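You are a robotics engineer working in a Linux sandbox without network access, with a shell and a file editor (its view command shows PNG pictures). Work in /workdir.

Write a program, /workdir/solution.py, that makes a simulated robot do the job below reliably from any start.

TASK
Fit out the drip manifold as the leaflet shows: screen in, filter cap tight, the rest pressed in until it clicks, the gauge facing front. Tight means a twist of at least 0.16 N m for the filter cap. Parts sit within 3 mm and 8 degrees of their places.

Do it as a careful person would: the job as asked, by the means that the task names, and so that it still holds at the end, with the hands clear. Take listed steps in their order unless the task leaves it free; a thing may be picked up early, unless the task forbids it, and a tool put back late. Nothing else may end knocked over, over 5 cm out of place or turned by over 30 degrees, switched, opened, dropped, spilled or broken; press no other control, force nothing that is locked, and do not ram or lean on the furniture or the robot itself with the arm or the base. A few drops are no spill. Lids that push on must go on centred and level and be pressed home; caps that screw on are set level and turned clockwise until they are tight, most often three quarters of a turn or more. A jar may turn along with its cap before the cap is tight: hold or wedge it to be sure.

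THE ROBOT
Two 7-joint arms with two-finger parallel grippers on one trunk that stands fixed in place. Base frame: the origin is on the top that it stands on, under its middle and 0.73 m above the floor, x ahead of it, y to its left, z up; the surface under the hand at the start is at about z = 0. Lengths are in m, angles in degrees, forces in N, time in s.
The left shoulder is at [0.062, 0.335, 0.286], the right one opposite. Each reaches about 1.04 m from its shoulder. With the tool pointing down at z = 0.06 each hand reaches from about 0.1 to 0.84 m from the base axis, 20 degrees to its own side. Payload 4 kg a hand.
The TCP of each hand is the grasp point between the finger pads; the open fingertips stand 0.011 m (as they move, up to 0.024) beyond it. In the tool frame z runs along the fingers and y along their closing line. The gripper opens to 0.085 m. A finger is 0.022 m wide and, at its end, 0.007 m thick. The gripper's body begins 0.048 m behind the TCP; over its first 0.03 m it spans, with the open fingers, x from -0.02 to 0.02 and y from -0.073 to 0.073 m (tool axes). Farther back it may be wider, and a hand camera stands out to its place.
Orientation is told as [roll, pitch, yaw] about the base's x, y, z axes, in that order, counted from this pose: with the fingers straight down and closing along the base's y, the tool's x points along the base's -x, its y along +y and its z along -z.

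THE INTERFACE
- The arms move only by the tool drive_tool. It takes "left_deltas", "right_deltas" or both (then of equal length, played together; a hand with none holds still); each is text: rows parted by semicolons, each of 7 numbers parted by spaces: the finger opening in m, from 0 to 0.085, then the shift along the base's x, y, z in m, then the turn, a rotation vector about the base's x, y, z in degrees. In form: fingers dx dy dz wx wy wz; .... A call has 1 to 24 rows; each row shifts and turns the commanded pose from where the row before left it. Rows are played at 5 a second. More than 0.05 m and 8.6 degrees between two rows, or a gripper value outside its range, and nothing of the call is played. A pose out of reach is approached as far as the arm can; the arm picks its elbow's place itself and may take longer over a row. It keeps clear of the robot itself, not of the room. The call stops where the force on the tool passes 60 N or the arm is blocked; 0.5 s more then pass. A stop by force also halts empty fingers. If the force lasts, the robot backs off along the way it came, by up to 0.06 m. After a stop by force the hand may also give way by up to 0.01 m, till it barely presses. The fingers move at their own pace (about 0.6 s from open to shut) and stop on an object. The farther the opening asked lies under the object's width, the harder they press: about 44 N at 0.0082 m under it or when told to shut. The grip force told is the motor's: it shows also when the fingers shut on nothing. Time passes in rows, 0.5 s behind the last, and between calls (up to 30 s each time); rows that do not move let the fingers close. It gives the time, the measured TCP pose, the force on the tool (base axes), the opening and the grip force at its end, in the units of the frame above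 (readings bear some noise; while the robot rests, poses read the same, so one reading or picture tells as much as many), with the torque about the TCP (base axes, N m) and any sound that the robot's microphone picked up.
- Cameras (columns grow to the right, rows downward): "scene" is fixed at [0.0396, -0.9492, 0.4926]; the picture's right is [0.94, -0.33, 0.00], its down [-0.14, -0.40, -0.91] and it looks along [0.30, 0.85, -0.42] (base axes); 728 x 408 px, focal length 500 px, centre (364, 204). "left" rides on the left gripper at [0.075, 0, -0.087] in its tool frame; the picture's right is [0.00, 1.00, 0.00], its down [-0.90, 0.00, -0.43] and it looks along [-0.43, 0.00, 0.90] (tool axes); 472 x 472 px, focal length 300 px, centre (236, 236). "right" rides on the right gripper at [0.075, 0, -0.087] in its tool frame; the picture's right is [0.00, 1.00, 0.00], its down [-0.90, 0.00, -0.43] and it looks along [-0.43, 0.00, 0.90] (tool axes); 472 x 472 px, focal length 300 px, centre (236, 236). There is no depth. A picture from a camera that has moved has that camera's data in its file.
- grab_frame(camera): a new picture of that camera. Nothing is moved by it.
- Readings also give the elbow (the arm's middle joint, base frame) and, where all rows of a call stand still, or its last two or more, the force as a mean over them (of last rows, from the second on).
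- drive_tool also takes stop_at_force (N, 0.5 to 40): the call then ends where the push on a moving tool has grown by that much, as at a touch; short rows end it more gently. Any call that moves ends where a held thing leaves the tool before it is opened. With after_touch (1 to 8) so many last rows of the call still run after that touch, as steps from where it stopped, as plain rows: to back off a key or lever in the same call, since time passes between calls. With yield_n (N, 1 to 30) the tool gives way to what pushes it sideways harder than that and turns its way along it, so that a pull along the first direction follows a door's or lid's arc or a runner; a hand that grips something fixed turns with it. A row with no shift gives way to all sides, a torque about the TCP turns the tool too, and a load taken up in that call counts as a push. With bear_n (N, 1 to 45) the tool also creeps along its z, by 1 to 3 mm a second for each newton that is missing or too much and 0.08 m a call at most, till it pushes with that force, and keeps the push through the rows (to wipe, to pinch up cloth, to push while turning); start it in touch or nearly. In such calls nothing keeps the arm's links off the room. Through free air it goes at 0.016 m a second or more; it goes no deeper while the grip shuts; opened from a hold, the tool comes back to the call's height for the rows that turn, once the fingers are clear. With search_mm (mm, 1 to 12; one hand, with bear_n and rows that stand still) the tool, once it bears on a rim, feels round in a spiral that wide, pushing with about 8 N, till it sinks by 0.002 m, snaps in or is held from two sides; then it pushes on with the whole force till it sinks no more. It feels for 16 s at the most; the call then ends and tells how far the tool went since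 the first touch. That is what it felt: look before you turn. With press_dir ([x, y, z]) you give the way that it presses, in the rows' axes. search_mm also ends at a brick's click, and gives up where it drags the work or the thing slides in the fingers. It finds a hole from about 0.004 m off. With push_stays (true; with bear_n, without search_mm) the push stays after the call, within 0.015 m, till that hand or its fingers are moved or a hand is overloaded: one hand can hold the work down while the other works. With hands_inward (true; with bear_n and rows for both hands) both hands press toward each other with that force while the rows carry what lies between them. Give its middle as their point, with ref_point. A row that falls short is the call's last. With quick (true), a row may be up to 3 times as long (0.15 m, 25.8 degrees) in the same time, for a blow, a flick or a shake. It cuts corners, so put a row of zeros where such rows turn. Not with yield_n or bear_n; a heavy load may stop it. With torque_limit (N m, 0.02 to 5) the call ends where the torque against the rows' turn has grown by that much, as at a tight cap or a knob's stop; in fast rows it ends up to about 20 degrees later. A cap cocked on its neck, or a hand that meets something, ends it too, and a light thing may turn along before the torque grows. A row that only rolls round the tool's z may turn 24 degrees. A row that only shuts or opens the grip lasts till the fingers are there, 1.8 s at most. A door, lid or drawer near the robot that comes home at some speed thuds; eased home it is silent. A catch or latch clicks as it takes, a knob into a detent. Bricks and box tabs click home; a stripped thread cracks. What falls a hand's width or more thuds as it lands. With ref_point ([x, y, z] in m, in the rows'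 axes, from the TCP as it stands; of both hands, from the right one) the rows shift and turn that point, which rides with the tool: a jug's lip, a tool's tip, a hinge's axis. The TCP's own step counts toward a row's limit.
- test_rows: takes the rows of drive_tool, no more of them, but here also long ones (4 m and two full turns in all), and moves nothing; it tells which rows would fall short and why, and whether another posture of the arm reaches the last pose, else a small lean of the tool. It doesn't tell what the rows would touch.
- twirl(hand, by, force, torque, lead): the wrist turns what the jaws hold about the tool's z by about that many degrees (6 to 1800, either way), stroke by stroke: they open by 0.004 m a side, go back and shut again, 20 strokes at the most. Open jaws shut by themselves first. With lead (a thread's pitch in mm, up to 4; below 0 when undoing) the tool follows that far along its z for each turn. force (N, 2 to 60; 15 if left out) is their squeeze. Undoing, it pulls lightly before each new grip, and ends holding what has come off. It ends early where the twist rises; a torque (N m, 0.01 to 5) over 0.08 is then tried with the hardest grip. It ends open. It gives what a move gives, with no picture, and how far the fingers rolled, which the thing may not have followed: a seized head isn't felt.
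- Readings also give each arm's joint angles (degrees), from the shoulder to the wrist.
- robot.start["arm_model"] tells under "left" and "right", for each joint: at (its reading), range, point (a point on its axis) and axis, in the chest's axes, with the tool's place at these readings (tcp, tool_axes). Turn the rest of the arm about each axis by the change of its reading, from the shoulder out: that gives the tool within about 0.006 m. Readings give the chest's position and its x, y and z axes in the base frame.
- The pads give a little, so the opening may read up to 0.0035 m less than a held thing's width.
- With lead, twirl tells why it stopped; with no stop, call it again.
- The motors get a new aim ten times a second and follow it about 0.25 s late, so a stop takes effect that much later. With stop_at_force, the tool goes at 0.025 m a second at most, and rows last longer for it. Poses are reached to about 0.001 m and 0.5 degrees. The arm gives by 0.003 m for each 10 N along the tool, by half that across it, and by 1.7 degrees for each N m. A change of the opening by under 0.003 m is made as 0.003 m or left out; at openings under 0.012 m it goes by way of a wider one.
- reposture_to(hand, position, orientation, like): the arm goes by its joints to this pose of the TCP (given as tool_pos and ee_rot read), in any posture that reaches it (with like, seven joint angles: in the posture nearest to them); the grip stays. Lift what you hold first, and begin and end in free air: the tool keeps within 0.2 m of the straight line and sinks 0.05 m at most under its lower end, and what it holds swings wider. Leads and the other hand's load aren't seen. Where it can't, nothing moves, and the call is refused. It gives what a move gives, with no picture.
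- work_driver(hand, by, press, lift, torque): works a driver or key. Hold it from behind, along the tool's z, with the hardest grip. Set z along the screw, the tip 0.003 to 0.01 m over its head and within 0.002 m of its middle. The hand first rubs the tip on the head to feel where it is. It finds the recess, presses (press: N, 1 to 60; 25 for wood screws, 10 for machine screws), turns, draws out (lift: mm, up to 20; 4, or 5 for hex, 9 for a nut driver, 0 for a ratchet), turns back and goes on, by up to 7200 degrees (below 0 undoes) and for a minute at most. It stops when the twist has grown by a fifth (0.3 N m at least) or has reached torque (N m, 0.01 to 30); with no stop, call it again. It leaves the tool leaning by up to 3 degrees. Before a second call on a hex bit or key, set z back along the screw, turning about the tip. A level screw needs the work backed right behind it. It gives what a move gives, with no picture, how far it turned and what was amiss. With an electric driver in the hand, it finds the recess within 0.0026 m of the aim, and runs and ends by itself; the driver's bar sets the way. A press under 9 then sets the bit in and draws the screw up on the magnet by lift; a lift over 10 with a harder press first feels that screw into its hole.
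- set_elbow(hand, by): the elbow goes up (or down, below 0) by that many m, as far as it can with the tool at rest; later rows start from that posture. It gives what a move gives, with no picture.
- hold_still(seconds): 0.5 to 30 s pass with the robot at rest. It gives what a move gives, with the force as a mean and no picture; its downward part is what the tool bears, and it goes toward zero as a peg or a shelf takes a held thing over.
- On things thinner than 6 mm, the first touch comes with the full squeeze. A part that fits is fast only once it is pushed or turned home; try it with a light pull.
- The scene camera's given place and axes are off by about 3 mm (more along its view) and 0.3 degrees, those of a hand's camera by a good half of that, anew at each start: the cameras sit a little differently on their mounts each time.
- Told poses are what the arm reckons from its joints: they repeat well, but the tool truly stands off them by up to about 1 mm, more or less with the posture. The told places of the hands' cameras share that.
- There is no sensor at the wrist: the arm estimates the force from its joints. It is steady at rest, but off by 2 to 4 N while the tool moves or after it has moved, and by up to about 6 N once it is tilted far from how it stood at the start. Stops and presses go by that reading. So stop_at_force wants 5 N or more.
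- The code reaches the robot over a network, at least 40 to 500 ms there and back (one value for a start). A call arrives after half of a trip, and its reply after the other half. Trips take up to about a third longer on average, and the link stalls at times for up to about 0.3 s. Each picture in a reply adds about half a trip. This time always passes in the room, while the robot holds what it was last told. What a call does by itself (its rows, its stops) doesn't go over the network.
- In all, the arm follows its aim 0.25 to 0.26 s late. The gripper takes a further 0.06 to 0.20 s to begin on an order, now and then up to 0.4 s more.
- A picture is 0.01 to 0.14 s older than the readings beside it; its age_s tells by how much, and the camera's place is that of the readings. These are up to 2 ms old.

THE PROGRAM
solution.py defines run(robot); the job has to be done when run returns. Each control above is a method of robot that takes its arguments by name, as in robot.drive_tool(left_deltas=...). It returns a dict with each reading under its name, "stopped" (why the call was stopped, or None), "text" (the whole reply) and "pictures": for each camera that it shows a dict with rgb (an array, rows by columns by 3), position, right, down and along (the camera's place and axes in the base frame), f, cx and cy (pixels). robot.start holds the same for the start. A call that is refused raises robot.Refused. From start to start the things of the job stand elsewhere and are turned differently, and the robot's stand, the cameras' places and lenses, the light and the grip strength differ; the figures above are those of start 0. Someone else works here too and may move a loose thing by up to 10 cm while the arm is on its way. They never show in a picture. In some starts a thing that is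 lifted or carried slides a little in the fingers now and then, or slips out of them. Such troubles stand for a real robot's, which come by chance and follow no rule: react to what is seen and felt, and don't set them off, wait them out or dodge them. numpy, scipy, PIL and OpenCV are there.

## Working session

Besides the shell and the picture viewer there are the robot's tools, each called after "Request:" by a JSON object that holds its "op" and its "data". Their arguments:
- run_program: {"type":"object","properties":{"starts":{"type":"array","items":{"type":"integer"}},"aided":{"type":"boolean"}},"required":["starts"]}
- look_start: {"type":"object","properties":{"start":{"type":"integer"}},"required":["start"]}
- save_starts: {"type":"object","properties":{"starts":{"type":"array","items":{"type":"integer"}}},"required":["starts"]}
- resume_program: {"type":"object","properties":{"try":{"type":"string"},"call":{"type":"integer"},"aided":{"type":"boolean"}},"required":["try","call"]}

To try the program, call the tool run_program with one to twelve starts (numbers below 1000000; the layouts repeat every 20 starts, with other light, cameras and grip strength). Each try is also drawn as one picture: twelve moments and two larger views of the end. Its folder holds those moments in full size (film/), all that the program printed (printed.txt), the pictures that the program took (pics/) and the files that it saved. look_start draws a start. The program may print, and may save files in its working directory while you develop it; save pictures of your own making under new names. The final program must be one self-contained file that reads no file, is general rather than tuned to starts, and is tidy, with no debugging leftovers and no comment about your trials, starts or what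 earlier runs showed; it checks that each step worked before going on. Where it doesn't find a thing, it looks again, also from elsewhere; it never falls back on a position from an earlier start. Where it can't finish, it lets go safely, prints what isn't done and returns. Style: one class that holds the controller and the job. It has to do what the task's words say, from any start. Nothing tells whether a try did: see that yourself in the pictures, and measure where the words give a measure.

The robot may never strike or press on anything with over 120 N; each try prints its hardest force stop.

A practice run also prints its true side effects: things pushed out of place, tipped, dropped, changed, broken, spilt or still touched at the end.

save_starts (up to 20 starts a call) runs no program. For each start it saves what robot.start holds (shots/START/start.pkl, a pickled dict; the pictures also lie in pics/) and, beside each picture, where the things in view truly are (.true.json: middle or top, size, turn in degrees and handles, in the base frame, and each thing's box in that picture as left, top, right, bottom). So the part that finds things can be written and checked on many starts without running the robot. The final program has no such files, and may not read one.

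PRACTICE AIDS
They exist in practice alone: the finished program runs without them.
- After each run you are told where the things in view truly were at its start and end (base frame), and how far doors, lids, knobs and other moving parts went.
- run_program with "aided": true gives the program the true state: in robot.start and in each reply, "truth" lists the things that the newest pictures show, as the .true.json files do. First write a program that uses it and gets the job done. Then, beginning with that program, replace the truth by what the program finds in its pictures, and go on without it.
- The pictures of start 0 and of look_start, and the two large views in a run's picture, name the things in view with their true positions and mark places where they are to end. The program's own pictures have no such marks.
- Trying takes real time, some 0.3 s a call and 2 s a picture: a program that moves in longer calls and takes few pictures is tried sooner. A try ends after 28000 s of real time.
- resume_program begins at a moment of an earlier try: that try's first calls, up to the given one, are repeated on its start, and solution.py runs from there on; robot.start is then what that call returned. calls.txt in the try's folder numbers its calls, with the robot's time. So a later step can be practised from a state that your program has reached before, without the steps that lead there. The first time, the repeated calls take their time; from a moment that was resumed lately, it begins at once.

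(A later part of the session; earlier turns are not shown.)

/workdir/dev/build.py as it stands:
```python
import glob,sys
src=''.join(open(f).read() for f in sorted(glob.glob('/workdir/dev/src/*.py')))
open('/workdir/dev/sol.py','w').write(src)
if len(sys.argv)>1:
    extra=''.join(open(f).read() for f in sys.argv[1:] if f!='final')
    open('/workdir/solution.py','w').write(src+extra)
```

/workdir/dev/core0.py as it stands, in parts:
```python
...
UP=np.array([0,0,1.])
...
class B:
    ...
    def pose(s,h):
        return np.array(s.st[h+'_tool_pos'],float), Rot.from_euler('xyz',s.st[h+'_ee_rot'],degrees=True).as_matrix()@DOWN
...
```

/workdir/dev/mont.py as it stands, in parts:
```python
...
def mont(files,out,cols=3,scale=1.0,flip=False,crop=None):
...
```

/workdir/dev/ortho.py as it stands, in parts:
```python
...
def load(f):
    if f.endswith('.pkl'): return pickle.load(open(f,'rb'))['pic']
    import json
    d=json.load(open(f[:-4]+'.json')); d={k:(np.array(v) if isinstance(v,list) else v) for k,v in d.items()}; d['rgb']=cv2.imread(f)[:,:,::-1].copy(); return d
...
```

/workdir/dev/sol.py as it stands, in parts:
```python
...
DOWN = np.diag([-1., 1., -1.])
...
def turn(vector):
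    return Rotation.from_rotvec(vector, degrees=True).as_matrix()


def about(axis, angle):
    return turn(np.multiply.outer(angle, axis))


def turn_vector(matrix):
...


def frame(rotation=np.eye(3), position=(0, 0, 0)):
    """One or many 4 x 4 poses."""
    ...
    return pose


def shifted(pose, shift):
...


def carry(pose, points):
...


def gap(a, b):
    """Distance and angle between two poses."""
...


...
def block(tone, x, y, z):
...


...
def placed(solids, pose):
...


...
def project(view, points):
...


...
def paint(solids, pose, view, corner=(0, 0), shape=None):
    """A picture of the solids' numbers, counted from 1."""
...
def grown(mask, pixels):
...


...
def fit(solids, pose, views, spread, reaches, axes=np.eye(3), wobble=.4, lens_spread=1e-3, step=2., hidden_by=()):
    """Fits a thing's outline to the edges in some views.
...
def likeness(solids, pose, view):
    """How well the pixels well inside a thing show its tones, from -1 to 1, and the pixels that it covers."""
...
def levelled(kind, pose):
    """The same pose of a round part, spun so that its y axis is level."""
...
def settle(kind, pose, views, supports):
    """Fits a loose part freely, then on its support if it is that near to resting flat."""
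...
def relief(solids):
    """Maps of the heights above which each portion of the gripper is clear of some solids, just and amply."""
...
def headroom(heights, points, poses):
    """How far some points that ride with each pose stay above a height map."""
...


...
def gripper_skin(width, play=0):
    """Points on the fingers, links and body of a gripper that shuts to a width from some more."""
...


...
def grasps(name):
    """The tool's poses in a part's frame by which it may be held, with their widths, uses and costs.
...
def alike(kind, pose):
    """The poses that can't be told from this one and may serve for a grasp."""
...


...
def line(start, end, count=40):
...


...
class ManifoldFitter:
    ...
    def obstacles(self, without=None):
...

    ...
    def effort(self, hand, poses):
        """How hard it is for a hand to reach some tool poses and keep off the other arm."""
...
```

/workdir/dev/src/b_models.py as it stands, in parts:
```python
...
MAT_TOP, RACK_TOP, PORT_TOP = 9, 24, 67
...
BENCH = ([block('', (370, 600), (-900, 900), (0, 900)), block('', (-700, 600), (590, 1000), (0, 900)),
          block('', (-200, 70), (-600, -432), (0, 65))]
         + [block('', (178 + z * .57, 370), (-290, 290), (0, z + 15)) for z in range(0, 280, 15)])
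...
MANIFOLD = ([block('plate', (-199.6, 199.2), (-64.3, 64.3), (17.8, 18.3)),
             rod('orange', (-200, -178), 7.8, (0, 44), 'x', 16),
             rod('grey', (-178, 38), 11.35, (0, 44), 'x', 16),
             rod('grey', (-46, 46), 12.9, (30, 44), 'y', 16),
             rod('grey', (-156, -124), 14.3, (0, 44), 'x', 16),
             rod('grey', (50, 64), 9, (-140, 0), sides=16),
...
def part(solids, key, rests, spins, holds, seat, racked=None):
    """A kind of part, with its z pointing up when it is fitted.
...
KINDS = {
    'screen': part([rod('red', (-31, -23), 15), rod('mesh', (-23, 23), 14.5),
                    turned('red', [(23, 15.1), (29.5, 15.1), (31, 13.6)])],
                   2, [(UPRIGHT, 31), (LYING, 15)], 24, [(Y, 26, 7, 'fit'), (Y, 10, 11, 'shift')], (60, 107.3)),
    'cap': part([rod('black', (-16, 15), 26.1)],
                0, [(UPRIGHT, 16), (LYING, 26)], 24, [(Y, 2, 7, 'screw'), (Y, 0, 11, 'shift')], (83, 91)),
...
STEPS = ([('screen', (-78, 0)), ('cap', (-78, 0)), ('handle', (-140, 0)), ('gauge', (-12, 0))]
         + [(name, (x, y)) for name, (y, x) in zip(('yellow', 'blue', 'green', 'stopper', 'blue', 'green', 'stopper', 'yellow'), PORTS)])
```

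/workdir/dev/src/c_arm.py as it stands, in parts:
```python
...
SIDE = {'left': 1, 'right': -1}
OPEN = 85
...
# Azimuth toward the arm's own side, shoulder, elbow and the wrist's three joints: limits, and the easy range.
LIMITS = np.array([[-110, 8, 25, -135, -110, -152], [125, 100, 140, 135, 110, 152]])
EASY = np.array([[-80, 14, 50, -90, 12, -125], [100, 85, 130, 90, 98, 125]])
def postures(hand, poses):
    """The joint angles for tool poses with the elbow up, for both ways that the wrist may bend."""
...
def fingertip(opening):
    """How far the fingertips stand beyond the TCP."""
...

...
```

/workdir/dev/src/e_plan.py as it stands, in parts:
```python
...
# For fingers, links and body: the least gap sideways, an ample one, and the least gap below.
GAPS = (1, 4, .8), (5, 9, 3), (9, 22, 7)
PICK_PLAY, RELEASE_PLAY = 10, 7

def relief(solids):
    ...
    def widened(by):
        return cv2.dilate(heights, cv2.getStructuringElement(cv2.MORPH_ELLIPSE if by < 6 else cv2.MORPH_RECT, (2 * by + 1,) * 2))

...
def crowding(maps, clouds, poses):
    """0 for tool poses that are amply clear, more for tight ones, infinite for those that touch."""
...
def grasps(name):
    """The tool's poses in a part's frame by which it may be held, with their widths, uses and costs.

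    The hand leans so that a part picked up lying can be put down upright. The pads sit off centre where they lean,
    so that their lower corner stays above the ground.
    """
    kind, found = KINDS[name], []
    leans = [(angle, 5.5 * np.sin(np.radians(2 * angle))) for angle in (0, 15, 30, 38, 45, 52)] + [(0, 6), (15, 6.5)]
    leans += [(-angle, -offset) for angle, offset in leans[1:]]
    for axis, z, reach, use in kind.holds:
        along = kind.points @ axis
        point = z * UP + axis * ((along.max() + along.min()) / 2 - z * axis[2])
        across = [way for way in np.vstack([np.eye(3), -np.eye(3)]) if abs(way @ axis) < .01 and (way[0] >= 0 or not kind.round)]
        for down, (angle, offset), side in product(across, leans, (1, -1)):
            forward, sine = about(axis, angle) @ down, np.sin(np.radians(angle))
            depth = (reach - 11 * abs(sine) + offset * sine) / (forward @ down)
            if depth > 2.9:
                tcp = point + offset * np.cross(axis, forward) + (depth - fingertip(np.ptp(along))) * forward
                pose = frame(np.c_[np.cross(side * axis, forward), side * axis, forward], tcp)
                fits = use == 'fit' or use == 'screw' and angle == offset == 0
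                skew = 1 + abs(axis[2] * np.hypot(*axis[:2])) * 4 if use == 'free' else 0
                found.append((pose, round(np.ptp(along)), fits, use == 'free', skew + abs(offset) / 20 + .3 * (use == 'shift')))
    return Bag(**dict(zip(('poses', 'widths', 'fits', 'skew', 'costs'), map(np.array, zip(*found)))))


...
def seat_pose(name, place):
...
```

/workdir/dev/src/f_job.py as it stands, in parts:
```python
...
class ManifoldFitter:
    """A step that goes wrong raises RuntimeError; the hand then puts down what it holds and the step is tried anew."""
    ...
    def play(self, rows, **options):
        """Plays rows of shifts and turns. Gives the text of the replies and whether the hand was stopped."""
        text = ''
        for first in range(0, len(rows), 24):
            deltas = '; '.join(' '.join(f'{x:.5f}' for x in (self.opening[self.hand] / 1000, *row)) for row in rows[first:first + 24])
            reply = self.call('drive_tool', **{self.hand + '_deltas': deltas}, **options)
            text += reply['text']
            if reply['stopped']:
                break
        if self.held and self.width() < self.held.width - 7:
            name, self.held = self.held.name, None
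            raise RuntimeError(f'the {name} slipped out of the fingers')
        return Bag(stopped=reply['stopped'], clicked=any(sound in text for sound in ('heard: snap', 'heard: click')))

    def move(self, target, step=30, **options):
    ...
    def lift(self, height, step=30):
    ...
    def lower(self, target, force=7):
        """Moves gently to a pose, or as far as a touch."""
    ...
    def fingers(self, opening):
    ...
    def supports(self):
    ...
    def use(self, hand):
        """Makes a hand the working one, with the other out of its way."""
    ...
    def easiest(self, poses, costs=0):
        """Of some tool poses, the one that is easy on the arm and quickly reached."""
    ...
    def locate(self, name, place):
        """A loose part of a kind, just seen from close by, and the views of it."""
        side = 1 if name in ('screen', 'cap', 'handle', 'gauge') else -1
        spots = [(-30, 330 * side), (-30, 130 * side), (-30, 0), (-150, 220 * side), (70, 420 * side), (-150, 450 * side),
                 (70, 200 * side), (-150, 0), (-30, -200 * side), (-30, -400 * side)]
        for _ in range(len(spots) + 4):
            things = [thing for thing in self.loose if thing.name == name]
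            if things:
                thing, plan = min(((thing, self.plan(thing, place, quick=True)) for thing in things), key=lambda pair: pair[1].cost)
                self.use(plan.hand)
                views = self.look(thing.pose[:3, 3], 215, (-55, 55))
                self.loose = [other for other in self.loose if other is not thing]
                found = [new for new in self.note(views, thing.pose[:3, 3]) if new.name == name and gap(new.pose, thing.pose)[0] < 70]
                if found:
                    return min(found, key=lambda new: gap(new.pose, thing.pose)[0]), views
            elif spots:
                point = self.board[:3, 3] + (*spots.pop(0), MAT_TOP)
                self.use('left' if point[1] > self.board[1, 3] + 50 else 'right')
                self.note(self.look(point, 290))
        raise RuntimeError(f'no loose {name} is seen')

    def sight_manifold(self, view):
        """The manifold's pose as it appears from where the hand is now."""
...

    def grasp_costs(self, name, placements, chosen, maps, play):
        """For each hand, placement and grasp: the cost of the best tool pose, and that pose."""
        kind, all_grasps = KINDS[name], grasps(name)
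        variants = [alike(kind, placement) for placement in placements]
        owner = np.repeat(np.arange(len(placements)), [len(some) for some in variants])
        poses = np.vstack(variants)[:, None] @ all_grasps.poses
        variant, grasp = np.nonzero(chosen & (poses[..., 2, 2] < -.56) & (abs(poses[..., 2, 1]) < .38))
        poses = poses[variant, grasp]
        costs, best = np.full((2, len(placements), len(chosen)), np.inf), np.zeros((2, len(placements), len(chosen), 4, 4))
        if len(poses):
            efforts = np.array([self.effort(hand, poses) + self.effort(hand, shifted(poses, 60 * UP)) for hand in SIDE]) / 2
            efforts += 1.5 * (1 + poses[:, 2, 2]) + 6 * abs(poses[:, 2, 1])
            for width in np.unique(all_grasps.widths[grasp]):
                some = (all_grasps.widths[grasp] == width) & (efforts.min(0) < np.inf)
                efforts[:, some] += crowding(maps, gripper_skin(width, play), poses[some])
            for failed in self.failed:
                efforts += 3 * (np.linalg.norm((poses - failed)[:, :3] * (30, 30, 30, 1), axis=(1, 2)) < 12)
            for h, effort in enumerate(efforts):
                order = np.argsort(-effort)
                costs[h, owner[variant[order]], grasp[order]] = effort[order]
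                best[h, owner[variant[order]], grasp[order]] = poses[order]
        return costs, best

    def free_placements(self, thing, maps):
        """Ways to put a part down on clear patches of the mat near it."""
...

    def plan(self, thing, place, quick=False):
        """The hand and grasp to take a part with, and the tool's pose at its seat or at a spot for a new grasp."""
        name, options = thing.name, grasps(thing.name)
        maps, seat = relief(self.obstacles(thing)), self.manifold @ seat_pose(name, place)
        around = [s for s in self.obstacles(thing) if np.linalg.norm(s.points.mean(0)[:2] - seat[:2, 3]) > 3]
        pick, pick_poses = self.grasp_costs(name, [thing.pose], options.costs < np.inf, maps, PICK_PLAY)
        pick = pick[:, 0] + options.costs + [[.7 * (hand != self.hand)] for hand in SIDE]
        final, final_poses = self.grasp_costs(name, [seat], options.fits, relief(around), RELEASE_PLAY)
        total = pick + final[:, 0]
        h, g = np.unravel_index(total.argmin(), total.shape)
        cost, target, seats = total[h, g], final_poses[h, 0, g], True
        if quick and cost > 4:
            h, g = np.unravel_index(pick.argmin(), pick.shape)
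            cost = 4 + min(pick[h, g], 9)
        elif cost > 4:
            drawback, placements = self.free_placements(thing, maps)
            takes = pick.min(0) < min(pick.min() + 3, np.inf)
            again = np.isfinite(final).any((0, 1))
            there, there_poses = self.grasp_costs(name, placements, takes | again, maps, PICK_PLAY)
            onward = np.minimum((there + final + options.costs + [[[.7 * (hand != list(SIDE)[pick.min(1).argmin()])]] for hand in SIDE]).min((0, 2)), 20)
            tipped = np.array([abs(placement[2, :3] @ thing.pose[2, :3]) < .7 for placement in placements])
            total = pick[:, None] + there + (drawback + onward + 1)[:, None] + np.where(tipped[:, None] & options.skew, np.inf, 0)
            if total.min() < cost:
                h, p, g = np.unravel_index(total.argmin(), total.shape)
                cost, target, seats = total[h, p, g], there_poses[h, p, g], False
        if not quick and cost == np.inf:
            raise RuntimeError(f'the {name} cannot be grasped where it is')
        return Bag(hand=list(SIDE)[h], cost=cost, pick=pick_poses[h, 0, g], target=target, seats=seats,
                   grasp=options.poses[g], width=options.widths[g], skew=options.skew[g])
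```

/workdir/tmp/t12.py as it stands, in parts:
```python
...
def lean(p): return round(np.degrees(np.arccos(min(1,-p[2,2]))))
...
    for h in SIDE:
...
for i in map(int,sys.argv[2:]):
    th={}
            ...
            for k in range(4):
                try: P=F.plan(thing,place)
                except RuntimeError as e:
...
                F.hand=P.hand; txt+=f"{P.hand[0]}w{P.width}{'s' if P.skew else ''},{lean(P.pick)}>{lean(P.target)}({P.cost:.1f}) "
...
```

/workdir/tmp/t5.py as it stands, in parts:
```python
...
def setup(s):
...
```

```bash
cd /workdir; python3 - <<'EOF'
p='tmp/t12.py'; s=open(p).read()
s=s.replace("except RuntimeError as e: txt+='NONE'+str(thing.pose[:3,3].round()); break","""except RuntimeError as e:
                    txt+='NONE'+str(thing.pose[:3,3].round())+str(thing.pose[:3,2]); why(F,thing); break""")
s=s.replace("for i in map(int","""def why(F,thing):
    G=grasps(thing.name); P=(alike(KINDS[thing.name],thing.pose)[:,None]@G.poses).reshape(-1,4,4); w=np.tile(G.widths,len(P)//len(G.widths)); ok=(P[:,2,2]<-.56)&(abs(P[:,2,1])<.38); P=P[ok]; w=w[ok]
    maps=relief(F.obstacles(thing))
    for h in SIDE:
        e=F.effort(h,P); e2=F.effort(h,shifted(P,60*UP)); ok=np.isfinite(e+e2)
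        H=np.array([[headroom(m[0],c,p[None])[0] for m,c in zip(maps,gripper_skin(x,PICK_PLAY))] for p,x in zip(P[ok],w[ok])]).reshape(-1,3)
        print('   ',h,len(P),np.isfinite(e).sum(),ok.sum(),[(int(w[ok][i]),lean(P[ok][i]),H[i].round(1).tolist()) for i in np.argsort(-H.min(1))[:4]])
for i in map(int""")
open(p,'w').write(s)
EOF
python3 tmp/t12.py 0 0 1 12 | cut -c1-260
```

```text
    left 384 20 18 [(24, 51, [-5.5, 4.400000095367432, 20.700000762939453]), (27, 37, [-8.0, 10.5, 36.20000076293945]), (27, 44, [-8.399999618530273, 7.599999904632568, 25.600000381469727]), (27, 44, [-8.5, 7.599999904632568, -4.800000190734863])]
    right 384 84 80 [(27, 44, [-8.399999618530273, 7.599999904632568, 25.600000381469727]), (27, 44, [-8.5, 7.599999904632568, -4.800000190734863]), (34, 15, [-12.100000381469727, -15.800000190734863, 8.899999618530273]), (34, 15, [-12.199999809265137, -15.800
0 17s scr:lw30,0>0(-0.0)  cap:lw52,15>15(1.6) lw52,0>0(-0.0)  han:rw20,15>15(23.2) lw52,38>52(4.4) lw14,0>0(0.0)  gau:lw64,0>0(4.0) rw42,52>38(2.7)  yel:rw19,38>52(2.6)  blu:rw24s,15>15(6.0) rw19,38>52(1.9)  gre:rw19,38>52(2.0)  sto:rw16,37>52(2.4)  blu:NONE[ 
    left 366 12 8 [(31, 48, [-3.799999952316284, 15.699999809265137, 14.199999809265137]), (27, 32, [-4.300000190734863, 22.799999237060547, 14.699999809265137]), (27, 32, [-4.300000190734863, 22.799999237060547, 37.599998474121094]), (27, 39, [-4.400000095367
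    right 366 55 50 [(24, 44, [-4.900000095367432, 10.899999618530273, 1.399999976158142]), (24, 37, [-4.800000190734863, -11.100000381469727, 6.400000095367432]), (27, 45, [-4.400000095367432, 14.800000190734863, -18.100000381469727]), (34, 31, [-3.2999999523
1 11s scr:lw30,0>0(-0.0)  cap:lw52,15>15(1.8) lw52,0>0(-0.0)  han:lw52,30>30(22.0) lw20,15>15(21.5) lw20,15>15(21.5) lw20,15>15(21.5)  gau:lw18,0>0(0.0)  yel:lw19,30>30(0.6)  blu:rw19,15>15(3.8) rw19,38>52(1.9)  gre:rw19,37>52(2.7)  sto:rw16,15>15(0.4)  blu:NO
    left 384 52 37 [(34, 52, [-4.900000095367432, 11.0, 16.100000381469727]), (34, 53, [-4.900000095367432, 10.699999809265137, 15.899999618530273]), (34, 38, [-12.0, 11.0, 34.79999923706055]), (34, 38, [-12.0, 11.0, 8.0])]
    right 384 38 36 [(34, 45, [-13.600000381469727, 6.5, -10.199999809265137]), (34, 53, [-5.0, 10.699999809265137, -19.0]), (34, 52, [-4.900000095367432, 11.0, -19.299999237060547]), (34, 52, [-14.600000381469727, 2.299999952316284, -28.0])]
12 13s scr:lw30,0>0(-0.0)  han:lw52,38>38(22.2) lw20,0>0(21.3) lw52,0>0(21.3) lw52,0>0(21.3)  gau:lw64,0>0(4.2) lw42,38>52(2.9)  yel:lw19,2>0(3.3) lw19,38>52(1.2)  blu:lw19,37>52(1.1)  gre:lw34,1>0(3.0) lw19,45>45(1.5)  sto:rw16,2>0(2.9) lw16,45>45(1.9)  blu:N
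```

```bash
cd /workdir; python3 - <<'EOF'
import json,glob
seen=set()
for i in range(20):
    for c in ['scene','left','right']:
        for t in json.load(open(f'shots/{i}/pics/000_{c}.true.json'))['things']:
            if 'cloth' in t['name'] and i not in seen: seen.add(i); print(i,t['centre'],t.get('size'),t.get('foot_top_z'),end=' | ')
EOF
cd tmp; cat > t13.py <<'EOF'
from t5 import *
ims=[]
for s,n in ((100,'c_right3'),(101,'c_right3'),(105,'c_right3')):
    V,B,M,TT=setup(s); v=[v for v in V if v.name==n][0]
    im=cv2.resize(v.image[:,:,::-1].clip(0,255).astype('u1'),None,fx=1.2,fy=1.2)
    for z,col in ((0,(0,0,255)),):
        for y in (-432,-460,-490):
            u=project(v,carry(B,np.array([[-200,y,z],[70,y,z.__float__()]])))*1.2; cv2.line(im,tuple(u[0].astype(int)),tuple(u[1].astype(int)),col,1)
    ims.append(im)
ims.append(cv2.resize(cv2.imread('/workdir/shots/0/pics/000_scene.png')[200:408,250:560],None,fx=1.8,fy=1.8))
mont(ims,'a.png',4)
EOF
python3 t13.py
```

```text
0 [0.289, -0.589, 0.017] None None | 1 [0.289, -0.589, 0.017] None None | 2 [0.289, -0.489, 0.017] None None | 3 [0.289, -0.589, 0.017] None None | 5 [0.289, -0.589, 0.017] None None | 7 [0.289, -0.589, 0.017] None None | 8 [0.289, -0.539, 0.017] None None | 9 [0.289, -0.489, 0.017] None None | 12 [0.289, -0.439, 0.017] None None | 13 [0.289, -0.439, 0.017] None None | 14 [0.289, -0.439, 0.017] None None | 15 [0.239, -0.439, 0.017] None None | 16 [0.289, -0.439, 0.017] None None | 17 [0.289, -0.389, 0.017] None None | 18 [0.289, -0.489, 0.017] None None | 19 [0.289, -0.489, 0.017] None None | 
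```

View /workdir/tmp/a.png

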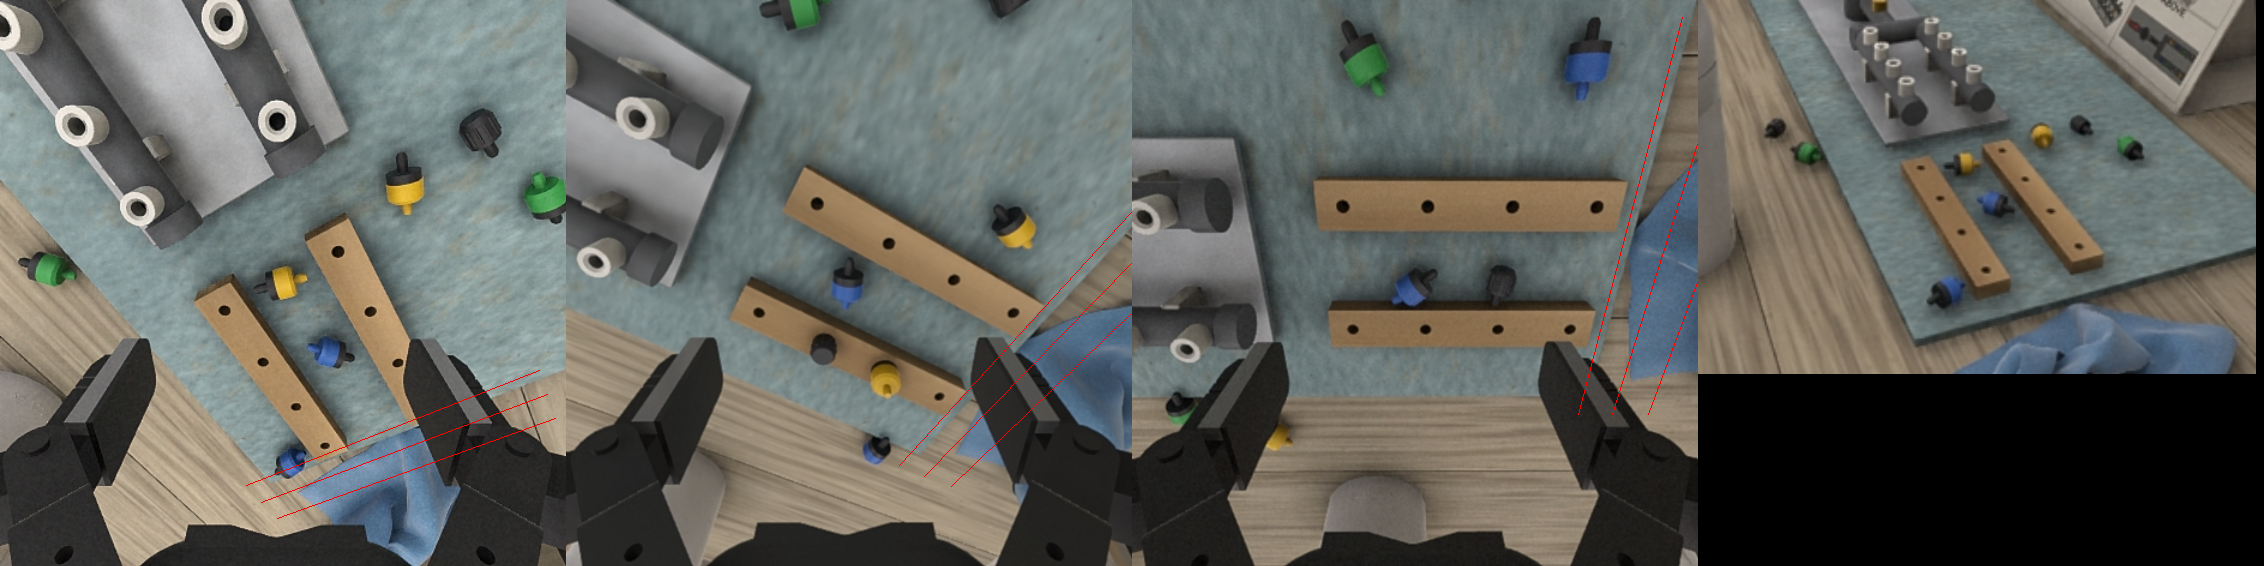

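```bash
cd /workdir; grep -h twirl runs/0{08,09,11}_start16/solution.py | cut -c1-250; grep -h -i -E "twirl|twist|rolled" runs/0{08,09,11}_start16/printed.txt | cut -c1-420 | head -8; cut -c1-330 runs/013_start16/printed.txt | grep -v "^left\|^right\|^{" | sed -n 1,22p
```

```text
    b.upd(robot.twirl(hand=h,by=720,force=20,torque=0.25,lead=3)); b.say(h,'twirl'); b.snap(h,'cap_tw'); b.tr('filter cap'); b.tr('drip manifold')
    b.upd(robot.twirl(hand=h,by=720,force=20,torque=0.25,lead=2.5)); b.say(h,'twirl');  b.tr('filter cap'); b.tr('drip manifold')
twirl t 87.1 p [0.3265, 0.1584, 0.1023] rot [-0.1, 0.1, -0.3] F [0.2, 0.1, 0.1] M [-0.04, 0.0, -0.1] w 0.0744 g 0.0 ['fingers rolled: 720.0', 'strokes: 5']
twirl t 127.7 p [0.3254, 0.158, 0.1009] rot [-0.2, 0.6, 64.9] F [0.7, 0.0, 0.0] M [-0.09, 0.06, -0.16] w 0.0744 g 0.2 ['fingers rolled: 350.0', 'strokes: 4', 'stopped: the twist at the wrist rose to the torque asked for']
elbow t 4.9 p [0.4243, -0.1777, 0.3296] rot [0.0, 0.0, 0.0] F [0.7, -0.6, -0.1] M [0.03, 0.09, -0.02] w 0.0852 g 0.0 ['right hand out of reach, approached as far as the arm can: row 1']
sw 10.857493553962582 [-1.7, 14.3, -31.4, 88.1, 7.5, 79.7, 149.7] 1.5000000000000004
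at t 18.7 p [0.4796, -0.1525, 0.0355] rot [0.1, 45.0, 85.1] F [-0.6, 0.7, -0.5] M [-0.21, -0.08, 0.07] w 0.0308 g 0.0 []
grip t 20.1 p [0.48, -0.1522, 0.0359] rot [0.0, 45.0, 85.0] F [0.1, 0.9, 0.1] M [-0.24, -0.07, 0.04] w 0.0264 g 40.5 []
   truth green dripper [0.48, -0.166, 0.12] yaw -19.0 tilt 127 [0.101, 0.14]
[(np.float64(70.71067811865474), 0, array([ 59.,  57.,  74., -21.,  89., -22.])), (np.float64(-7.071067811865451), 90, array([  77.,   38.,  138., -100.,   44.,   -5.])), (np.float64(70.71067811865474), 180, array([  7.,  38., 134.,  89.,  45.,  10.])), (np.float64(7.071067811865499), 270, array([27., 59., 71., 19., 92., 20.]))]
over t 30.8 p [0.3418, -0.0585, 0.1001] rot [-0.3, -45.0, 0.4] F [-0.2, -2.9, 1.1] M [0.1, 0.02, 0.34] w 0.0264 g 40.4 ['taken']
   truth green dripper [0.357, -0.059, 0.086] yaw -141.0 tilt 84 [0.073, 0.098]
goal [ 0.3426 -0.058   0.0848]
touch t 34.5 p [0.3431, -0.0585, 0.0916] rot [-0.2, -45.0, 0.2] F [-0.4, -2.9, 0.9] M [0.21, 0.02, 0.4] w 0.0264 g 40.9 ['stopped in row 13 (right hand): the force on the tool changed by as mu']
   truth green dripper [0.358, -0.059, 0.077] yaw -141.0 tilt 85 [0.064, 0.09]
press25 t 49.6 p [0.3286, -0.0558, 0.0608] rot [0.2, -53.5, -1.5] F [0.0, -2.6, 1.4] M [0.12, 0.06, 0.34] w 0.0185 g 40.5 ['the right tool went since the first touch: [-0.0152, 0.0029, -0.0298]', 'stopped in row 2 (right hand): it sank and bears again, or is held fro']
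['chest position: [-0.0001, 0.0001, 0.2858]', 'chest axes: [[1.0, 0.0, 0.0], [0.0, 1.0, 0.0], [0.0, 0.0, 1.0]]', 'stopped in row 2 (right hand): it sank and bears again, or is held from two sides; the commanded pose is now the measured one']
   truth green dripper [0.335, -0.056, 0.049] yaw -82.0 tilt 50 [0.029, 0.069]
press32 t 51.9 p [0.3285, -0.0557, 0.0605] rot [-0.3, -53.5, -0.8] F [-4.4, -3.4, 35.0] M [-0.55, 0.33, 0.29] w 0.0185 g 39.9 []
   truth green dripper [0.334, -0.056, 0.049] yaw -81.0 tilt 50 [0.029, 0.069]
press40 t 54.1 p [0.3285, -0.0553, 0.0604] rot [0.0, -53.2, -0.8] F [-4.6, -4.8, 38.6] M [0.49, -0.12, 0.55] w 0.0185 g 40.2 []
   truth green dripper [0.334, -0.055, 0.049] yaw -81.0 tilt 50 [0.029, 0.069]
   truth green dripper [0.338, -0.055, 0.028] yaw -91.0 tilt 90 [0.016, 0.04]
at t 75.7 p [0.3754, -0.3491, 0.0396] rot [-0.2, 45.0, -113.9] F [-3.9, -5.7, 11.4] M [0.17, 0.17, 0.24] w 0.0283 g 2.4 []
grip t 77.3 p [0.3769, -0.3467, 0.0358] rot [0.0, 44.9, -114.0] F [1.4, -1.3, 0.9] M [-0.03, 0.16, 0.23] w 0.0032 g 0.1 []
   truth black stopper [0.413, -0.285, 0.017] yaw -118.0 tilt 90 [0.007, 0.027]
```

```bash
cd /workdir; python3 - <<'EOF'
p='dev/src/b_models.py'; s=open(p).read()
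s=s.replace("block('', (-200, 70), (-600, -432), (0, 65))]","block('', (-190, 55), (-600, -445), (0, 22)), block('', (-170, 40), (-600, -470), (0, 60))]")
open(p,'w').write(s)
p='dev/src/e_plan.py'; s=open(p).read()
s=s.replace("GAPS = (1, 4, .8), (5, 9, 3), (9, 22, 7)\nPICK_PLAY, RELEASE_PLAY = 10, 7","GAPS = (1, 5, .8), (4, 10, 3), (7, 22, 5)\nPLAY = 5")
s=s.replace("if by < 6 else","if by < 8 else").replace("for angle in (0, 15, 30, 38, 45, 52)]","for angle in (0, 15, 25, 32, 38, 45, 52)]")
open(p,'w').write(s)
p='dev/src/c_arm.py'; s=open(p).read()
s=s.replace("[125, 100, 140, 135, 110, 152]","[125, 100, 141, 135, 110, 152]")
open(p,'w').write(s)
p='dev/src/f_job.py'; s=open(p).read()
s=s.replace("def grasp_costs(self, name, placements, chosen, maps, play):","def grasp_costs(self, name, placements, chosen, maps):").replace("gripper_skin(width, play), poses[some])","gripper_skin(width, PLAY), poses[some])")
s=s.replace("if self.held and self.width() < self.held.width - 7:","if self.held and self.state[self.hand + '_grip_force'] < 4:")
s=s.replace("gap(new.pose, thing.pose)[0] < 70]","gap(new.pose, thing.pose)[0] < 120]")
a=s.index("    def plan(self")
s=s[:a]+'''    def round_seat(self, place, without=None):
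        """The obstacles round a place on the manifold, without what the part is to be fitted to."""
        spot = carry(self.manifold, np.array([(*place, PORT_TOP)]))[0]
        return [s for s in self.obstacles(without) if np.linalg.norm((s.points.mean(0) - spot)[:2]) > 3]

    def plan(self, thing, place, quick=False):
        """The hand and grasp to take a part with, and the tool's pose at its seat or at a spot for a new grasp."""
        name, options = thing.name, grasps(thing.name)
        maps, seat = relief(self.obstacles(thing)), self.manifold @ seat_pose(name, place)
        pick, pick_poses = self.grasp_costs(name, [thing.pose], options.costs < np.inf, maps)
        pick = pick + options.costs + [[[.7 * (hand != self.hand)]] for hand in SIDE]
        final, final_poses = self.grasp_costs(name, [seat], options.fits, relief(self.round_seat(place, thing)))
        total, targets, seats = pick + final, final_poses, True
        if quick and total.min() > 4:
            total = pick + 4
        elif total.min() > 4 and pick.min() < np.inf:
            drawback, placements = self.free_placements(thing, maps)
            there, there_poses = self.grasp_costs(name, placements, (pick < pick.min() + 3).any((0, 1)) | ~options.skew, maps)
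            take = there + options.costs + [[[.5 * (hand != pick.min((1, 2)).argmin())]] for hand in (0, 1)]
            onward = drawback + 1 + (take + final).min((0, 2))
            onward = np.minimum(onward, drawback + 1 + (take + (there + onward[:, None]).min(1, keepdims=True)).min((0, 2)))
            tipped = np.array([abs(placement[2, :3] @ thing.pose[2, :3]) < .7 for placement in placements])
            detour = pick + there + onward[:, None] + np.where(tipped[:, None] & options.skew, np.inf, 0)
            if detour.min() < total.min():
                total, targets, seats = detour, there_poses, False
        h, p, g = np.unravel_index(total.argmin(), total.shape)
        return Bag(hand=list(SIDE)[h], cost=total[h, p, g], pick=pick_poses[h, 0, g], target=targets[h, p, g], seats=seats,
                   grasp=options.poses[g], width=options.widths[g], skew=options.skew[g])

    # ---- handling

    def ample_opening(self, width, pose, solids):
        """The widest opening, a little over a part's width, that there is room for."""
        maps = relief(solids)
        plays = [play for play in (13, 10, 7) if crowding(maps, gripper_skin(width, play + 2), pose[None])[0] < np.inf]
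        return min(width + max(plays, default=PLAY), OPEN)

    def pick(self, thing, views, plan):
        """Takes a part, after a last look from just above it."""
        kind = KINDS[thing.name]
        self.use(plan.hand)
        self.opening[self.hand] = self.ample_opening(plan.width, plan.pick, self.obstacles(thing))
        self.travel(shifted(plan.pick, 42 * UP))
        pose, support = settle(kind, thing.pose, views + [self.picture()], self.supports())
        swing = turn(np.degrees(np.cross(thing.pose[:3, 2], pose[:3, 2]))) if kind.round else pose[:3, :3] @ thing.pose[:3, :3].T
        if support[-1] < .4 or gap(pose, thing.pose)[0] > 4:
            raise RuntimeError(f'the {thing.name} is no longer where it was')
        target = frame(swing, pose[:3, 3]) @ shifted(plan.pick, -thing.pose[:3, 3])
        target[2, 3] = plan.pick[2, 3]
        self.failed.append(plan.pick)
        self.move(shifted(target, 28 * UP))
        if self.lower(target, 9).stopped and gap(self.tool(), target)[0] > 2:
            raise RuntimeError(f'the fingers met something beside the {thing.name}')
        self.fingers(4 if plan.skew else plan.width - (12 if plan.seats and thing.name not in ('screen', 'cap') else 5))
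        width = self.width()
        if self.state[self.hand + '_grip_force'] < 4 or not (11 if plan.skew else plan.width - 5) < width < plan.width + 2.5:
            self.fingers(max(width, plan.width) + PLAY)
            raise RuntimeError(f'the {thing.name} was not gripped as planned')
        self.failed.pop()
        self.loose = [other for other in self.loose if other is not thing]
        self.held = Bag(name=thing.name, width=width, grasp=plan.grasp, origin=self.tool())
        self.lift(30, 12)

    def release(self, solids):
        width, self.held = round(self.width()) + 1, None
        self.fingers(self.ample_opening(width, self.tool(), solids))

    def put_down(self, target):
        """Sets the held part down loose and lifts the hand off it."""
        name, grasp = self.held.name, self.held.grasp
        self.travel(shifted(target, 15 * UP))
        self.lower(target)
        self.release(self.obstacles())
        self.loose.append(Bag(name=name, pose=levelled(KINDS[name], self.tool() @ np.linalg.inv(grasp))))
        self.lift(45, 15)

    def line_up(self, name, target):
        """Holds the part over its seat and sees how both lie. Gives the tool's pose for the seated part."""
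        kind = KINDS[name]
        self.travel(shifted(target, (kind.entry - kind.seat + 10) * UP))
        view, tool, planned = self.picture(), self.tool(), self.held.grasp
        tries = [fit(kind.solids, tool @ np.linalg.inv(planned), [view], (spread, .3, spread, .7, 2.5 * spread, .7), reaches,
                     tool[:3, :3], wobble=0, step=1.5) for spread, reaches in ((1.2, (5, 3, 2, 2)), (4, (14, 9, 6, 3, 2)))]
        pose, support, _ = tries[int(tries[1][1][0] > tries[0][1][0] + .1)]
        if support[0] < .4:
            raise RuntimeError(f'the {name} sits askew in the fingers')
        self.held.grasp = np.linalg.inv(pose) @ tool
        view.free *= ~grown(paint(kind.solids, pose, view), 3)
        return self.sight_manifold(view) @ np.linalg.inv(self.manifold) @ target @ np.linalg.inv(planned) @ self.held.grasp

    def push(self, force, rows=6, **options):
        return self.play(np.zeros((rows, 6)), bear_n=force, press_dir=[0, 0, -1], **options)

    def insert(self, name, target):
        """Feeds the held part into its seat. Tells whether it clicked."""
        kind = KINDS[name]
        depth = kind.entry - kind.seat
        self.move(shifted(target, (depth + 2.5) * UP))
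        felt = self.move(shifted(target, (depth - 5) * UP), .8, stop_at_force=6)
        if felt.stopped and self.tool()[2, 3] - target[2, 3] > depth - 3:
            felt = self.push(10, 2, search_mm=4)
            target = frame(self.tool()[:3, :3], (*self.tool()[:2, 3], target[2, 3]))
        if not felt.clicked and self.tool()[2, 3] > target[2, 3]:
            felt = self.lower(frame(self.tool()[:3, :3], (*self.tool()[:2, 3], target[2, 3] - 1)))
        if abs(self.tool()[2, 3] - target[2, 3]) > min(depth - 3, 6):
            raise RuntimeError(f'the {name} did not go in')
        if name != 'screen' and not felt.clicked:
            felt = self.push(.7 * self.state[self.hand + '_grip_force'])
        return felt.clicked

    def screw_on(self, target):
        """Sets the held cap on its neck and turns it till it is tight."""
        kind = KINDS['cap']
        self.move(shifted(target, (kind.entry - kind.seat + 6) * UP))
        self.move(target, 1, stop_at_force=6)
        if self.tool()[2, 3] - target[2, 3] > kind.entry - kind.seat + 3:
            raise RuntimeError('the cap did not settle on its neck')
        self.held = None
        for _ in range(4):
            text = self.call('twirl', hand=self.hand, by=1200, force=20, torque=.27, lead=3)['text']
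            self.opening[self.hand] = min(self.width(), OPEN)
            if 'rose to the torque' in text:
                break
        if 'rose to the torque' not in text or abs(self.tool()[2, 3] - target[2, 3]) > 4:
            raise RuntimeError('the cap did not come tight at its seat')

    def stands_on_seat(self, name, place, view):
        """Whether a view shows the part upright at its place. Also gives the manifold's pose in that view."""
        kind, manifold = KINDS[name], self.sight_manifold(view)
        seat = manifold @ seat_pose(name, place)
        pose, support, _ = fit(kind.solids, seat, [view], (.5, .5, 3, 2, 2, 3), (6, 4, 2), wobble=0, step=1.5,
                               hidden_by=placed(MANIFOLD, manifold))
        return support[0] > .45 and likeness([kind.key], pose, view)[0] > 0, manifold

    def press_home(self, name, place):
        """Presses a part that stands in its seat down with the fingertips. Tells whether it clicked."""
        kind, opening = KINDS[name], 7
        top = seat_pose(name, place)[:3, 3] + (kind.key.points[:, 2].max() + 6 * (name == 'handle')) * UP
        rotations = about(UP, np.arange(0, 360, 15.)) @ DOWN
        poses = self.manifold @ frame(rotations, top + fingertip(opening) * UP)
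        self.use(min(SIDE, key=lambda hand: self.effort(hand, poses).min() + (hand != self.hand)))
        target = self.easiest(poses, self.effort(self.hand, poses))
        self.opening[self.hand] = opening
        self.travel(shifted(target, 35 * UP))
        there, manifold = self.stands_on_seat(name, place, self.picture())
        if not there:
            raise RuntimeError(f'the {name} does not stand in its seat')
        target = manifold @ np.linalg.inv(self.manifold) @ target
        self.move(shifted(target, 14 * UP))
        felt = self.move(shifted(target, -3 * UP), 1.5, stop_at_force=7)
        for force in (30, 45):
            felt = felt if felt.clicked else self.push(force)
        felt = felt if felt.clicked else self.move(shifted(self.tool(), -2.5 * UP), .5)
        self.lift(40)
        return felt.clicked

    def fit_part(self, name, place):
        """One attempt at a step. Tells whether the part is fitted; else it has been laid out for a better grasp."""
        thing, views = self.locate(name, place)
        plan = self.plan(thing, place)
        if plan.cost == np.inf:
            raise RuntimeError(f'the {name} cannot be grasped where it is')
        self.pick(thing, views, plan)
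        if not plan.seats:
            self.put_down(plan.target)
            return False
        target = self.line_up(name, plan.target)
        if name == 'cap':
            self.screw_on(target)
            home = True
        else:
            home = self.insert(name, target) or name == 'screen'
            self.release(self.round_seat(place))
        self.lift(45, 15)
        if not self.stands_on_seat(name, place, self.picture())[0] and name == 'screen':
            raise RuntimeError(f'the {name} is not in its seat')
        if not home and not self.press_home(name, place):
            print(f'The {name} at {place} was pressed in but did not click.')
        return True

    def recover(self):
        """Gets the hand clear after a setback, and puts back what it holds."""
        try:
            self.lift(max(0, min(60, 190 - self.tool()[2, 3])), 15)
            if self.held:
                self.put_down(self.held.origin)
        except (RuntimeError, self.robot.Refused) as trouble:
            print(f'While recovering: {trouble}.')

    def do_step(self, name, place):
        for _ in range(10):
            try:
                if self.fit_part(name, place):
                    self.fitted.append((name, place))
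                    return
            except (RuntimeError, self.robot.Refused) as trouble:
                print(f'Setback: {trouble}.')
                self.recover()

    def run(self):
        self.explore()
        for name, place in STEPS:
            self.do_step(name, place)
        self.lift(60)
        undone = [f'{name} at {place}' for name, place in STEPS if (name, place) not in self.fitted]
        print('Not done: ' + ', '.join(undone) if undone else 'The manifold is fitted out.')


def run(robot):
    ManifoldFitter(robot).run()
'''
open(p,'w').write(s)
p='tmp/t12.py'; s=open(p).read()
s=s.replace("""                try: P=F.plan(thing,place)
                except RuntimeError as e:""","""                P=F.plan(thing,place)
                if P.cost==np.inf:""").replace("PICK_PLAY","PLAY").replace("; why(F,thing)","")
open(p,'w').write(s)
EOF
cat > dev/dbg.py <<'EOF'


# ======== DEBUG ========
import pickle, time, traceback
np.set_printoptions(precision=1, suppress=True, linewidth=200)
NM = {'screen': 'filter screen', 'cap': 'filter cap', 'handle': 'valve handle', 'gauge': 'pressure gauge', 'stopper': 'black stopper'}
class Dbg(ManifoldFitter):
    n = 0; calls = 0; last = ''
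    def log(s, *a):
        with open('log.txt', 'a') as f: print('%4d %5.0f' % (s.calls, s.state['t']), *a, file=f)
    def call(s, control, **a):
        s.calls += 1
        r = super().call(control, **a); h = s.hand
        ex = [l[:150] for l in r['text'].split('\n') if l and not l.startswith(('left_', 'right_', 'chest', 't:', 'left joints', 'right joints', 'taken'))]
        o = {k: v for k, v in a.items() if not k.endswith('deltas') and k not in ('hand', 'press_dir')}
        if control != 'grab_frame' and (ex or o):
            s.log('     ', control[:5], h[0], o, 'p', s.tool()[:3, 3], 'F', r[h + '_wrist_force'], 'w %.1f g %.0f' % (s.width(), r[h + '_grip_force']), ex)
        return r
    def true(s, name, near):
        l = [t for t in s.state.get('truth', []) if t['name'] == NM.get(name, name + ' dripper')]
        if not l: return ''
        t = min(l, key=lambda t: np.linalg.norm(np.array(t['centre']) * 1000 - near))
        return 'TRUE-est %s tilt %s' % (np.array(t['centre']) * 1000 - near, t['tilt'])
    def picture(s):
        v = super().picture(); s.n += 1
        d = dict(vars(v)); d.pop('tones'); d['image'] = v.image.astype('f2'); d['free'] = v.free.astype('u1')
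        pickle.dump(dict(view=d, tool=s.tool(), truth=s.state.get('truth'), world=s.world()), open('v%03d.pkl' % s.n, 'wb'))
        cv2.imwrite('v%03d.png' % s.n, v.image[:, :, ::-1].clip(0, 255).astype('u1'))
        return v
    def world(s):
        return dict(opening=s.opening, gains=s.gains, lens=s.lens, board=s.board, manifold=s.manifold, hand=s.hand, held=s.held, fitted=s.fitted,
                    failed=s.failed, loose=[Bag(name=t.name, pose=t.pose) for t in s.loose])
    def travel(s, target):
        try: super().travel(target)
        except RuntimeError as e:
            s.log('  travel failed', e, 'to', target[:3, 3], 'gap', np.array(gap(s.tool(), target)), 'q', np.round(s.state[s.hand + '_joint angles']), 'want', postures(s.hand, target).round().tolist()); raise
    def explore(s):
        super().explore(); s.log('board', s.board[:2, 3], 'man', s.manifold[:3, 3], Rotation.from_matrix(s.manifold[:3, :3]).as_euler('xyz', degrees=True), s.lens)
    def note(s, views, middle=None):
        f = super().note(views, middle)
        s.log('  v%d note' % s.n, *['%s%s' % (t.name[:3], t.pose[:3, 3].round().astype(int)) for t in f]); return f
    def plan(s, thing, place, quick=False):
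        t0 = time.process_time(); p = super().plan(thing, place, quick)
        lean = lambda p: round(np.degrees(np.arccos(min(1, -p[2, 2]))))
        if not quick: s.log('  plan', thing.name, thing.pose[:3, 3], 'axis', (thing.pose[:3, 2] * 10).round(), 't%.2f e%.2f' % (thing.tone, thing.edge), s.true(thing.name, thing.pose[:3, 3]), '|', p.hand, 'cost %.1f' % p.cost, 'w', p.width, 'skew' * bool(p.skew), 'lean', lean(p.pick), lean(p.target), 'seats' if p.seats else p.target[:3, 3], '%.1fs' % (time.process_time() - t0))
        return p
    def pick(s, thing, views, plan):
        super().pick(thing, views, plan); s.log('  v%d picked w %.1f g %.0f' % (s.n, s.width(), s.state[s.hand + '_grip_force']), 'moved', s.held.origin[:3, 3] - plan.pick[:3, 3], 'q', np.round(s.state[s.hand + '_joint angles']))
    def line_up(s, name, target):
        g = s.held.grasp; t = super().line_up(name, target); d = g @ np.linalg.inv(s.held.grasp); P = s.tool() @ np.linalg.inv(s.held.grasp)
        s.log('  v%d line' % s.n, 'inhand', g[:3, :3].T @ d[:3, 3], g[:3, :3].T @ turn_vector(d[:3, :3]), s.true(name, P[:3, 3]), 'target', t[:3, 3], 'corr', t[:3, 3] - target[:3, 3], 'q', np.round(s.state[s.hand + '_joint angles'])); return t
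    def stands_on_seat(s, name, place, view):
        r = super().stands_on_seat(name, place, view); s.log('  v%d stands' % s.n, r[0], s.true(name, (s.manifold @ seat_pose(name, place))[:3, 3])); return r
    def recover(s):
        s.log('  SETBACK', traceback.format_exc().strip().split('\n')[-1]); super().recover()
    def do_step(s, name, place):
        s.log('STEP', name, place); pickle.dump(s.world(), open('w%d.pkl' % s.calls, 'wb'))
        super().do_step(name, place)
def run(robot):
    d = Dbg(robot)
    if RESUME:
        vars(d).update(pickle.loads(bytes.fromhex(RESUME)))
        for name, place in STEPS[:STOP]:
            if (name, place) not in d.fitted: d.do_step(name, place)
    else:
        del STEPS[STOP:0 if STOP is None else None]
        d.run()
    d.log('END')
RESUME = ''
STOP = None
EOF
sed -i 's/        del STEPS\[STOP:0 if STOP is None else None\]/        if STOP: Dbg.do_step = (lambda f: lambda s, n, p: f(s, n, p) if STEPS.index((n, p)) < STOP else None)(Dbg.do_step)/' dev/dbg.py
python3 dev/build.py dev/dbg.py; (python3 tmp/t12.py 0 0 1 12 3 5 & python3 tmp/t12.py 0 11 13 17 16 2; wait) | sed 's/(-0.0)//g'
```

```text
11 15s scr:lw30,15>15(0.2)  cap:lw52,25>25(2.2) lw52,0>0(0.6)  gau:lw42,15>15(0.2)  yel:lw34,15>15(2.9) lw19,38>52(1.2)  blu:lw19,44>45(1.1)  gre:lw19,25>25(3.9) lw19,52>38(1.6)  sto:lw16,37>52(2.8)  blu:lw19,3>15(3.6) lw19,45>45(1.2)  sto:lw20s,1>0(5.3) lw16,45>45(1.3)  yel:lw34,38>38(3.7) lw19,52>38(1.2) 
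13 15s scr:lw30,0>0(0.1)  cap:lw52,15>15(1.4) lw52,0>0(0.0)  gau:lw64,0>0(4.1) rw42,52>38(2.7)  yel:rw19,15>15(0.3)  blu:rw34,15>15(3.5) lw19,45>45(1.9)  gre:lw19,14>15(2.4) lw19,52>38(1.2)  sto:lw16,0>0  blu:rw19,17>15(3.9) lw19,45>45(1.9)  gre:lw19,1>0(2.3) lw19,45>45(1.3)  sto:lw16,0>0(2.3) lw16,52>38(1.3)  yel:lw34s,1>0(5.5) lw19,52>38(1.3) 
17 10s scr:lw30,15>15(0.2)  gau:lw42,0>0(0.1)  yel:rw19,37>52(3.2)  blu:rw19,15>15(0.3)  gre:rw19,0>0(0.2)  sto:rw16,38>52(2.5)  blu:rw34,15>15(3.4) rw19,45>45(1.8)  gre:lw19,38>52(3.2)  sto:lw20s,7>15(6.9) lw16,45>45(1.2)  yel:lw34,1>0(3.5) lw19,45>45(1.4) 
16 15s scr:lw30,0>0(0.1)  cap:lw52,15>15(1.4) lw52,0>0(0.0)  han:lw20,25>25(6.5) lw52,45>45(4.2) lw14,15>15(0.2)  gau:lw18,0>0(0.0)  yel:lw19,0>0(2.5) lw19,38>52(1.2)  blu:lw19,15>15(0.2)  gre:lw19,45>45(1.6)  sto:lw16,15>15(2.7) lw16,52>38(1.5)  blu:lw19,45>45(1.4)  gre:lw19,15>15(3.4) lw19,45>45(1.3)  sto:lw16,15>15(3.1) lw16,45>45(1.5)  yel:lw34,0>0(3.6) lw19,52>38(1.3) 
2 13s scr:lw30,0>0  cap:lw52,25>25(1.7) lw52,0>0  gau:lw18,0>0(0.0)  yel:lw19,52>38(2.0)  blu:lw19,25>25(3.0) lw19,45>45(1.2)  gre:lw34,0>0(3.2) lw19,52>38(1.9)  sto:rw16,38>52(3.7)  blu:rw19,25>25(4.1) lw19,52>38(1.9)  gre:lw19,0>0(3.5) lw19,52>38(1.2)  sto:lw16,15>15(3.6) lw16,52>38(1.4)  yel:lw19,15>15(3.9) rw19,38>52(2.0) 
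0 19s scr:lw30,0>0  cap:lw52,15>15(1.6) lw52,0>0  han:lw20,25>25(6.7) lw52,45>45(3.6) lw14,0>0(0.0)  gau:lw64,0>0(3.8) rw42,52>38(2.7)  yel:rw19,38>52(2.6)  blu:rw19,36>52(2.7)  gre:rw19,38>52(2.0)  sto:rw16,37>52(2.4)  blu:rw19,15>15(4.1) lw19,52>38(2.3)  gre:lw31s,25>25(6.2) lw19,45>45(2.0)  sto:lw16,15>15(3.2) lw16,45>45(2.0)  yel:rw19,38>52(4.2) 
1 14s scr:lw30,0>0  cap:lw52,25>25(1.7) lw52,0>0  han:lw20,25>25(5.4) rw52,45>45(3.6) rw14,0>0(0.0)  gau:rw18,15>15(0.3)  yel:rw19,15>15(0.3)  blu:rw19,15>15(3.1) rw19,38>52(1.9)  gre:rw19,37>52(2.7)  sto:rw16,15>15(0.4)  blu:rw19,28>38(4.0) rw19,45>45(2.1)  gre:lw19,0>0(3.5) rw19,45>45(2.5)  sto:rw16,38>52(2.1)  yel:rw34,1>0(3.4) rw19,38>52(2.1) 
12 15s scr:lw30,0>0  han:rw52,15>15(5.5) rw52,45>45(2.5) rw14,0>0(0.0)  gau:lw42,45>45(4.5)  yel:lw19,43>45(1.9)  blu:lw19,37>52(1.1)  gre:lw34,1>0(3.0) lw19,45>45(1.5)  sto:rw16,2>0(2.9) lw16,45>45(1.9)  blu:lw24s,30>32(5.9) lw19,45>45(1.2)  gre:lw31s,2>0(5.5) lw19,45>45(1.2)  sto:lw20s,0>0(5.5) lw16,45>45(1.2)  yel:lw19,50>38(2.3) 
3 16s scr:lw30,0>0  cap:lw52,15>15(1.5) lw52,0>0  han:lw52,32>32(7.9) rw52,45>45(4.8) lw14,15>15(0.9)  gau:lw18,0>0(0.0)  yel:lw19,2>0(2.3) lw19,38>52(1.2)  blu:lw19,37>52(1.3)  gre:lw19,36>52(1.4)  sto:lw16,2>0(2.2) lw16,38>52(1.2)  blu:lw19,13>15(3.1) lw19,45>45(1.2)  gre:rw19,1>0(3.3) rw19,45>45(1.6)  sto:rw25,2>0(3.3) rw16,45>45(1.4)  yel:rw27s,13>15(6.5) rw19,45>45(1.3) 
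5 12s scr:lw30,0>0  cap:lw52,25>25(1.5) lw52,0>0  han:NONE[173. 293.   8.][0.73 0.68 0.  ] gau:lw64,0>0(4.1) rw42,45>45(2.8)  yel:rw19,43>45(2.4)  blu:rw19,1>0(3.1) rw19,38>52(2.1)  gre:rw19,1>0(3.0) rw19,38>52(1.9)  sto:rw16,42>45(2.9)  blu:rw27s,46>45(8.9) lw19,52>38(2.3)  gre:lw19,6>15(3.5) lw19,45>45(2.1)  sto:lw16,38>52(2.9)  yel:lw19,33>32(4.2) rw19,38>52(2.6) 
```

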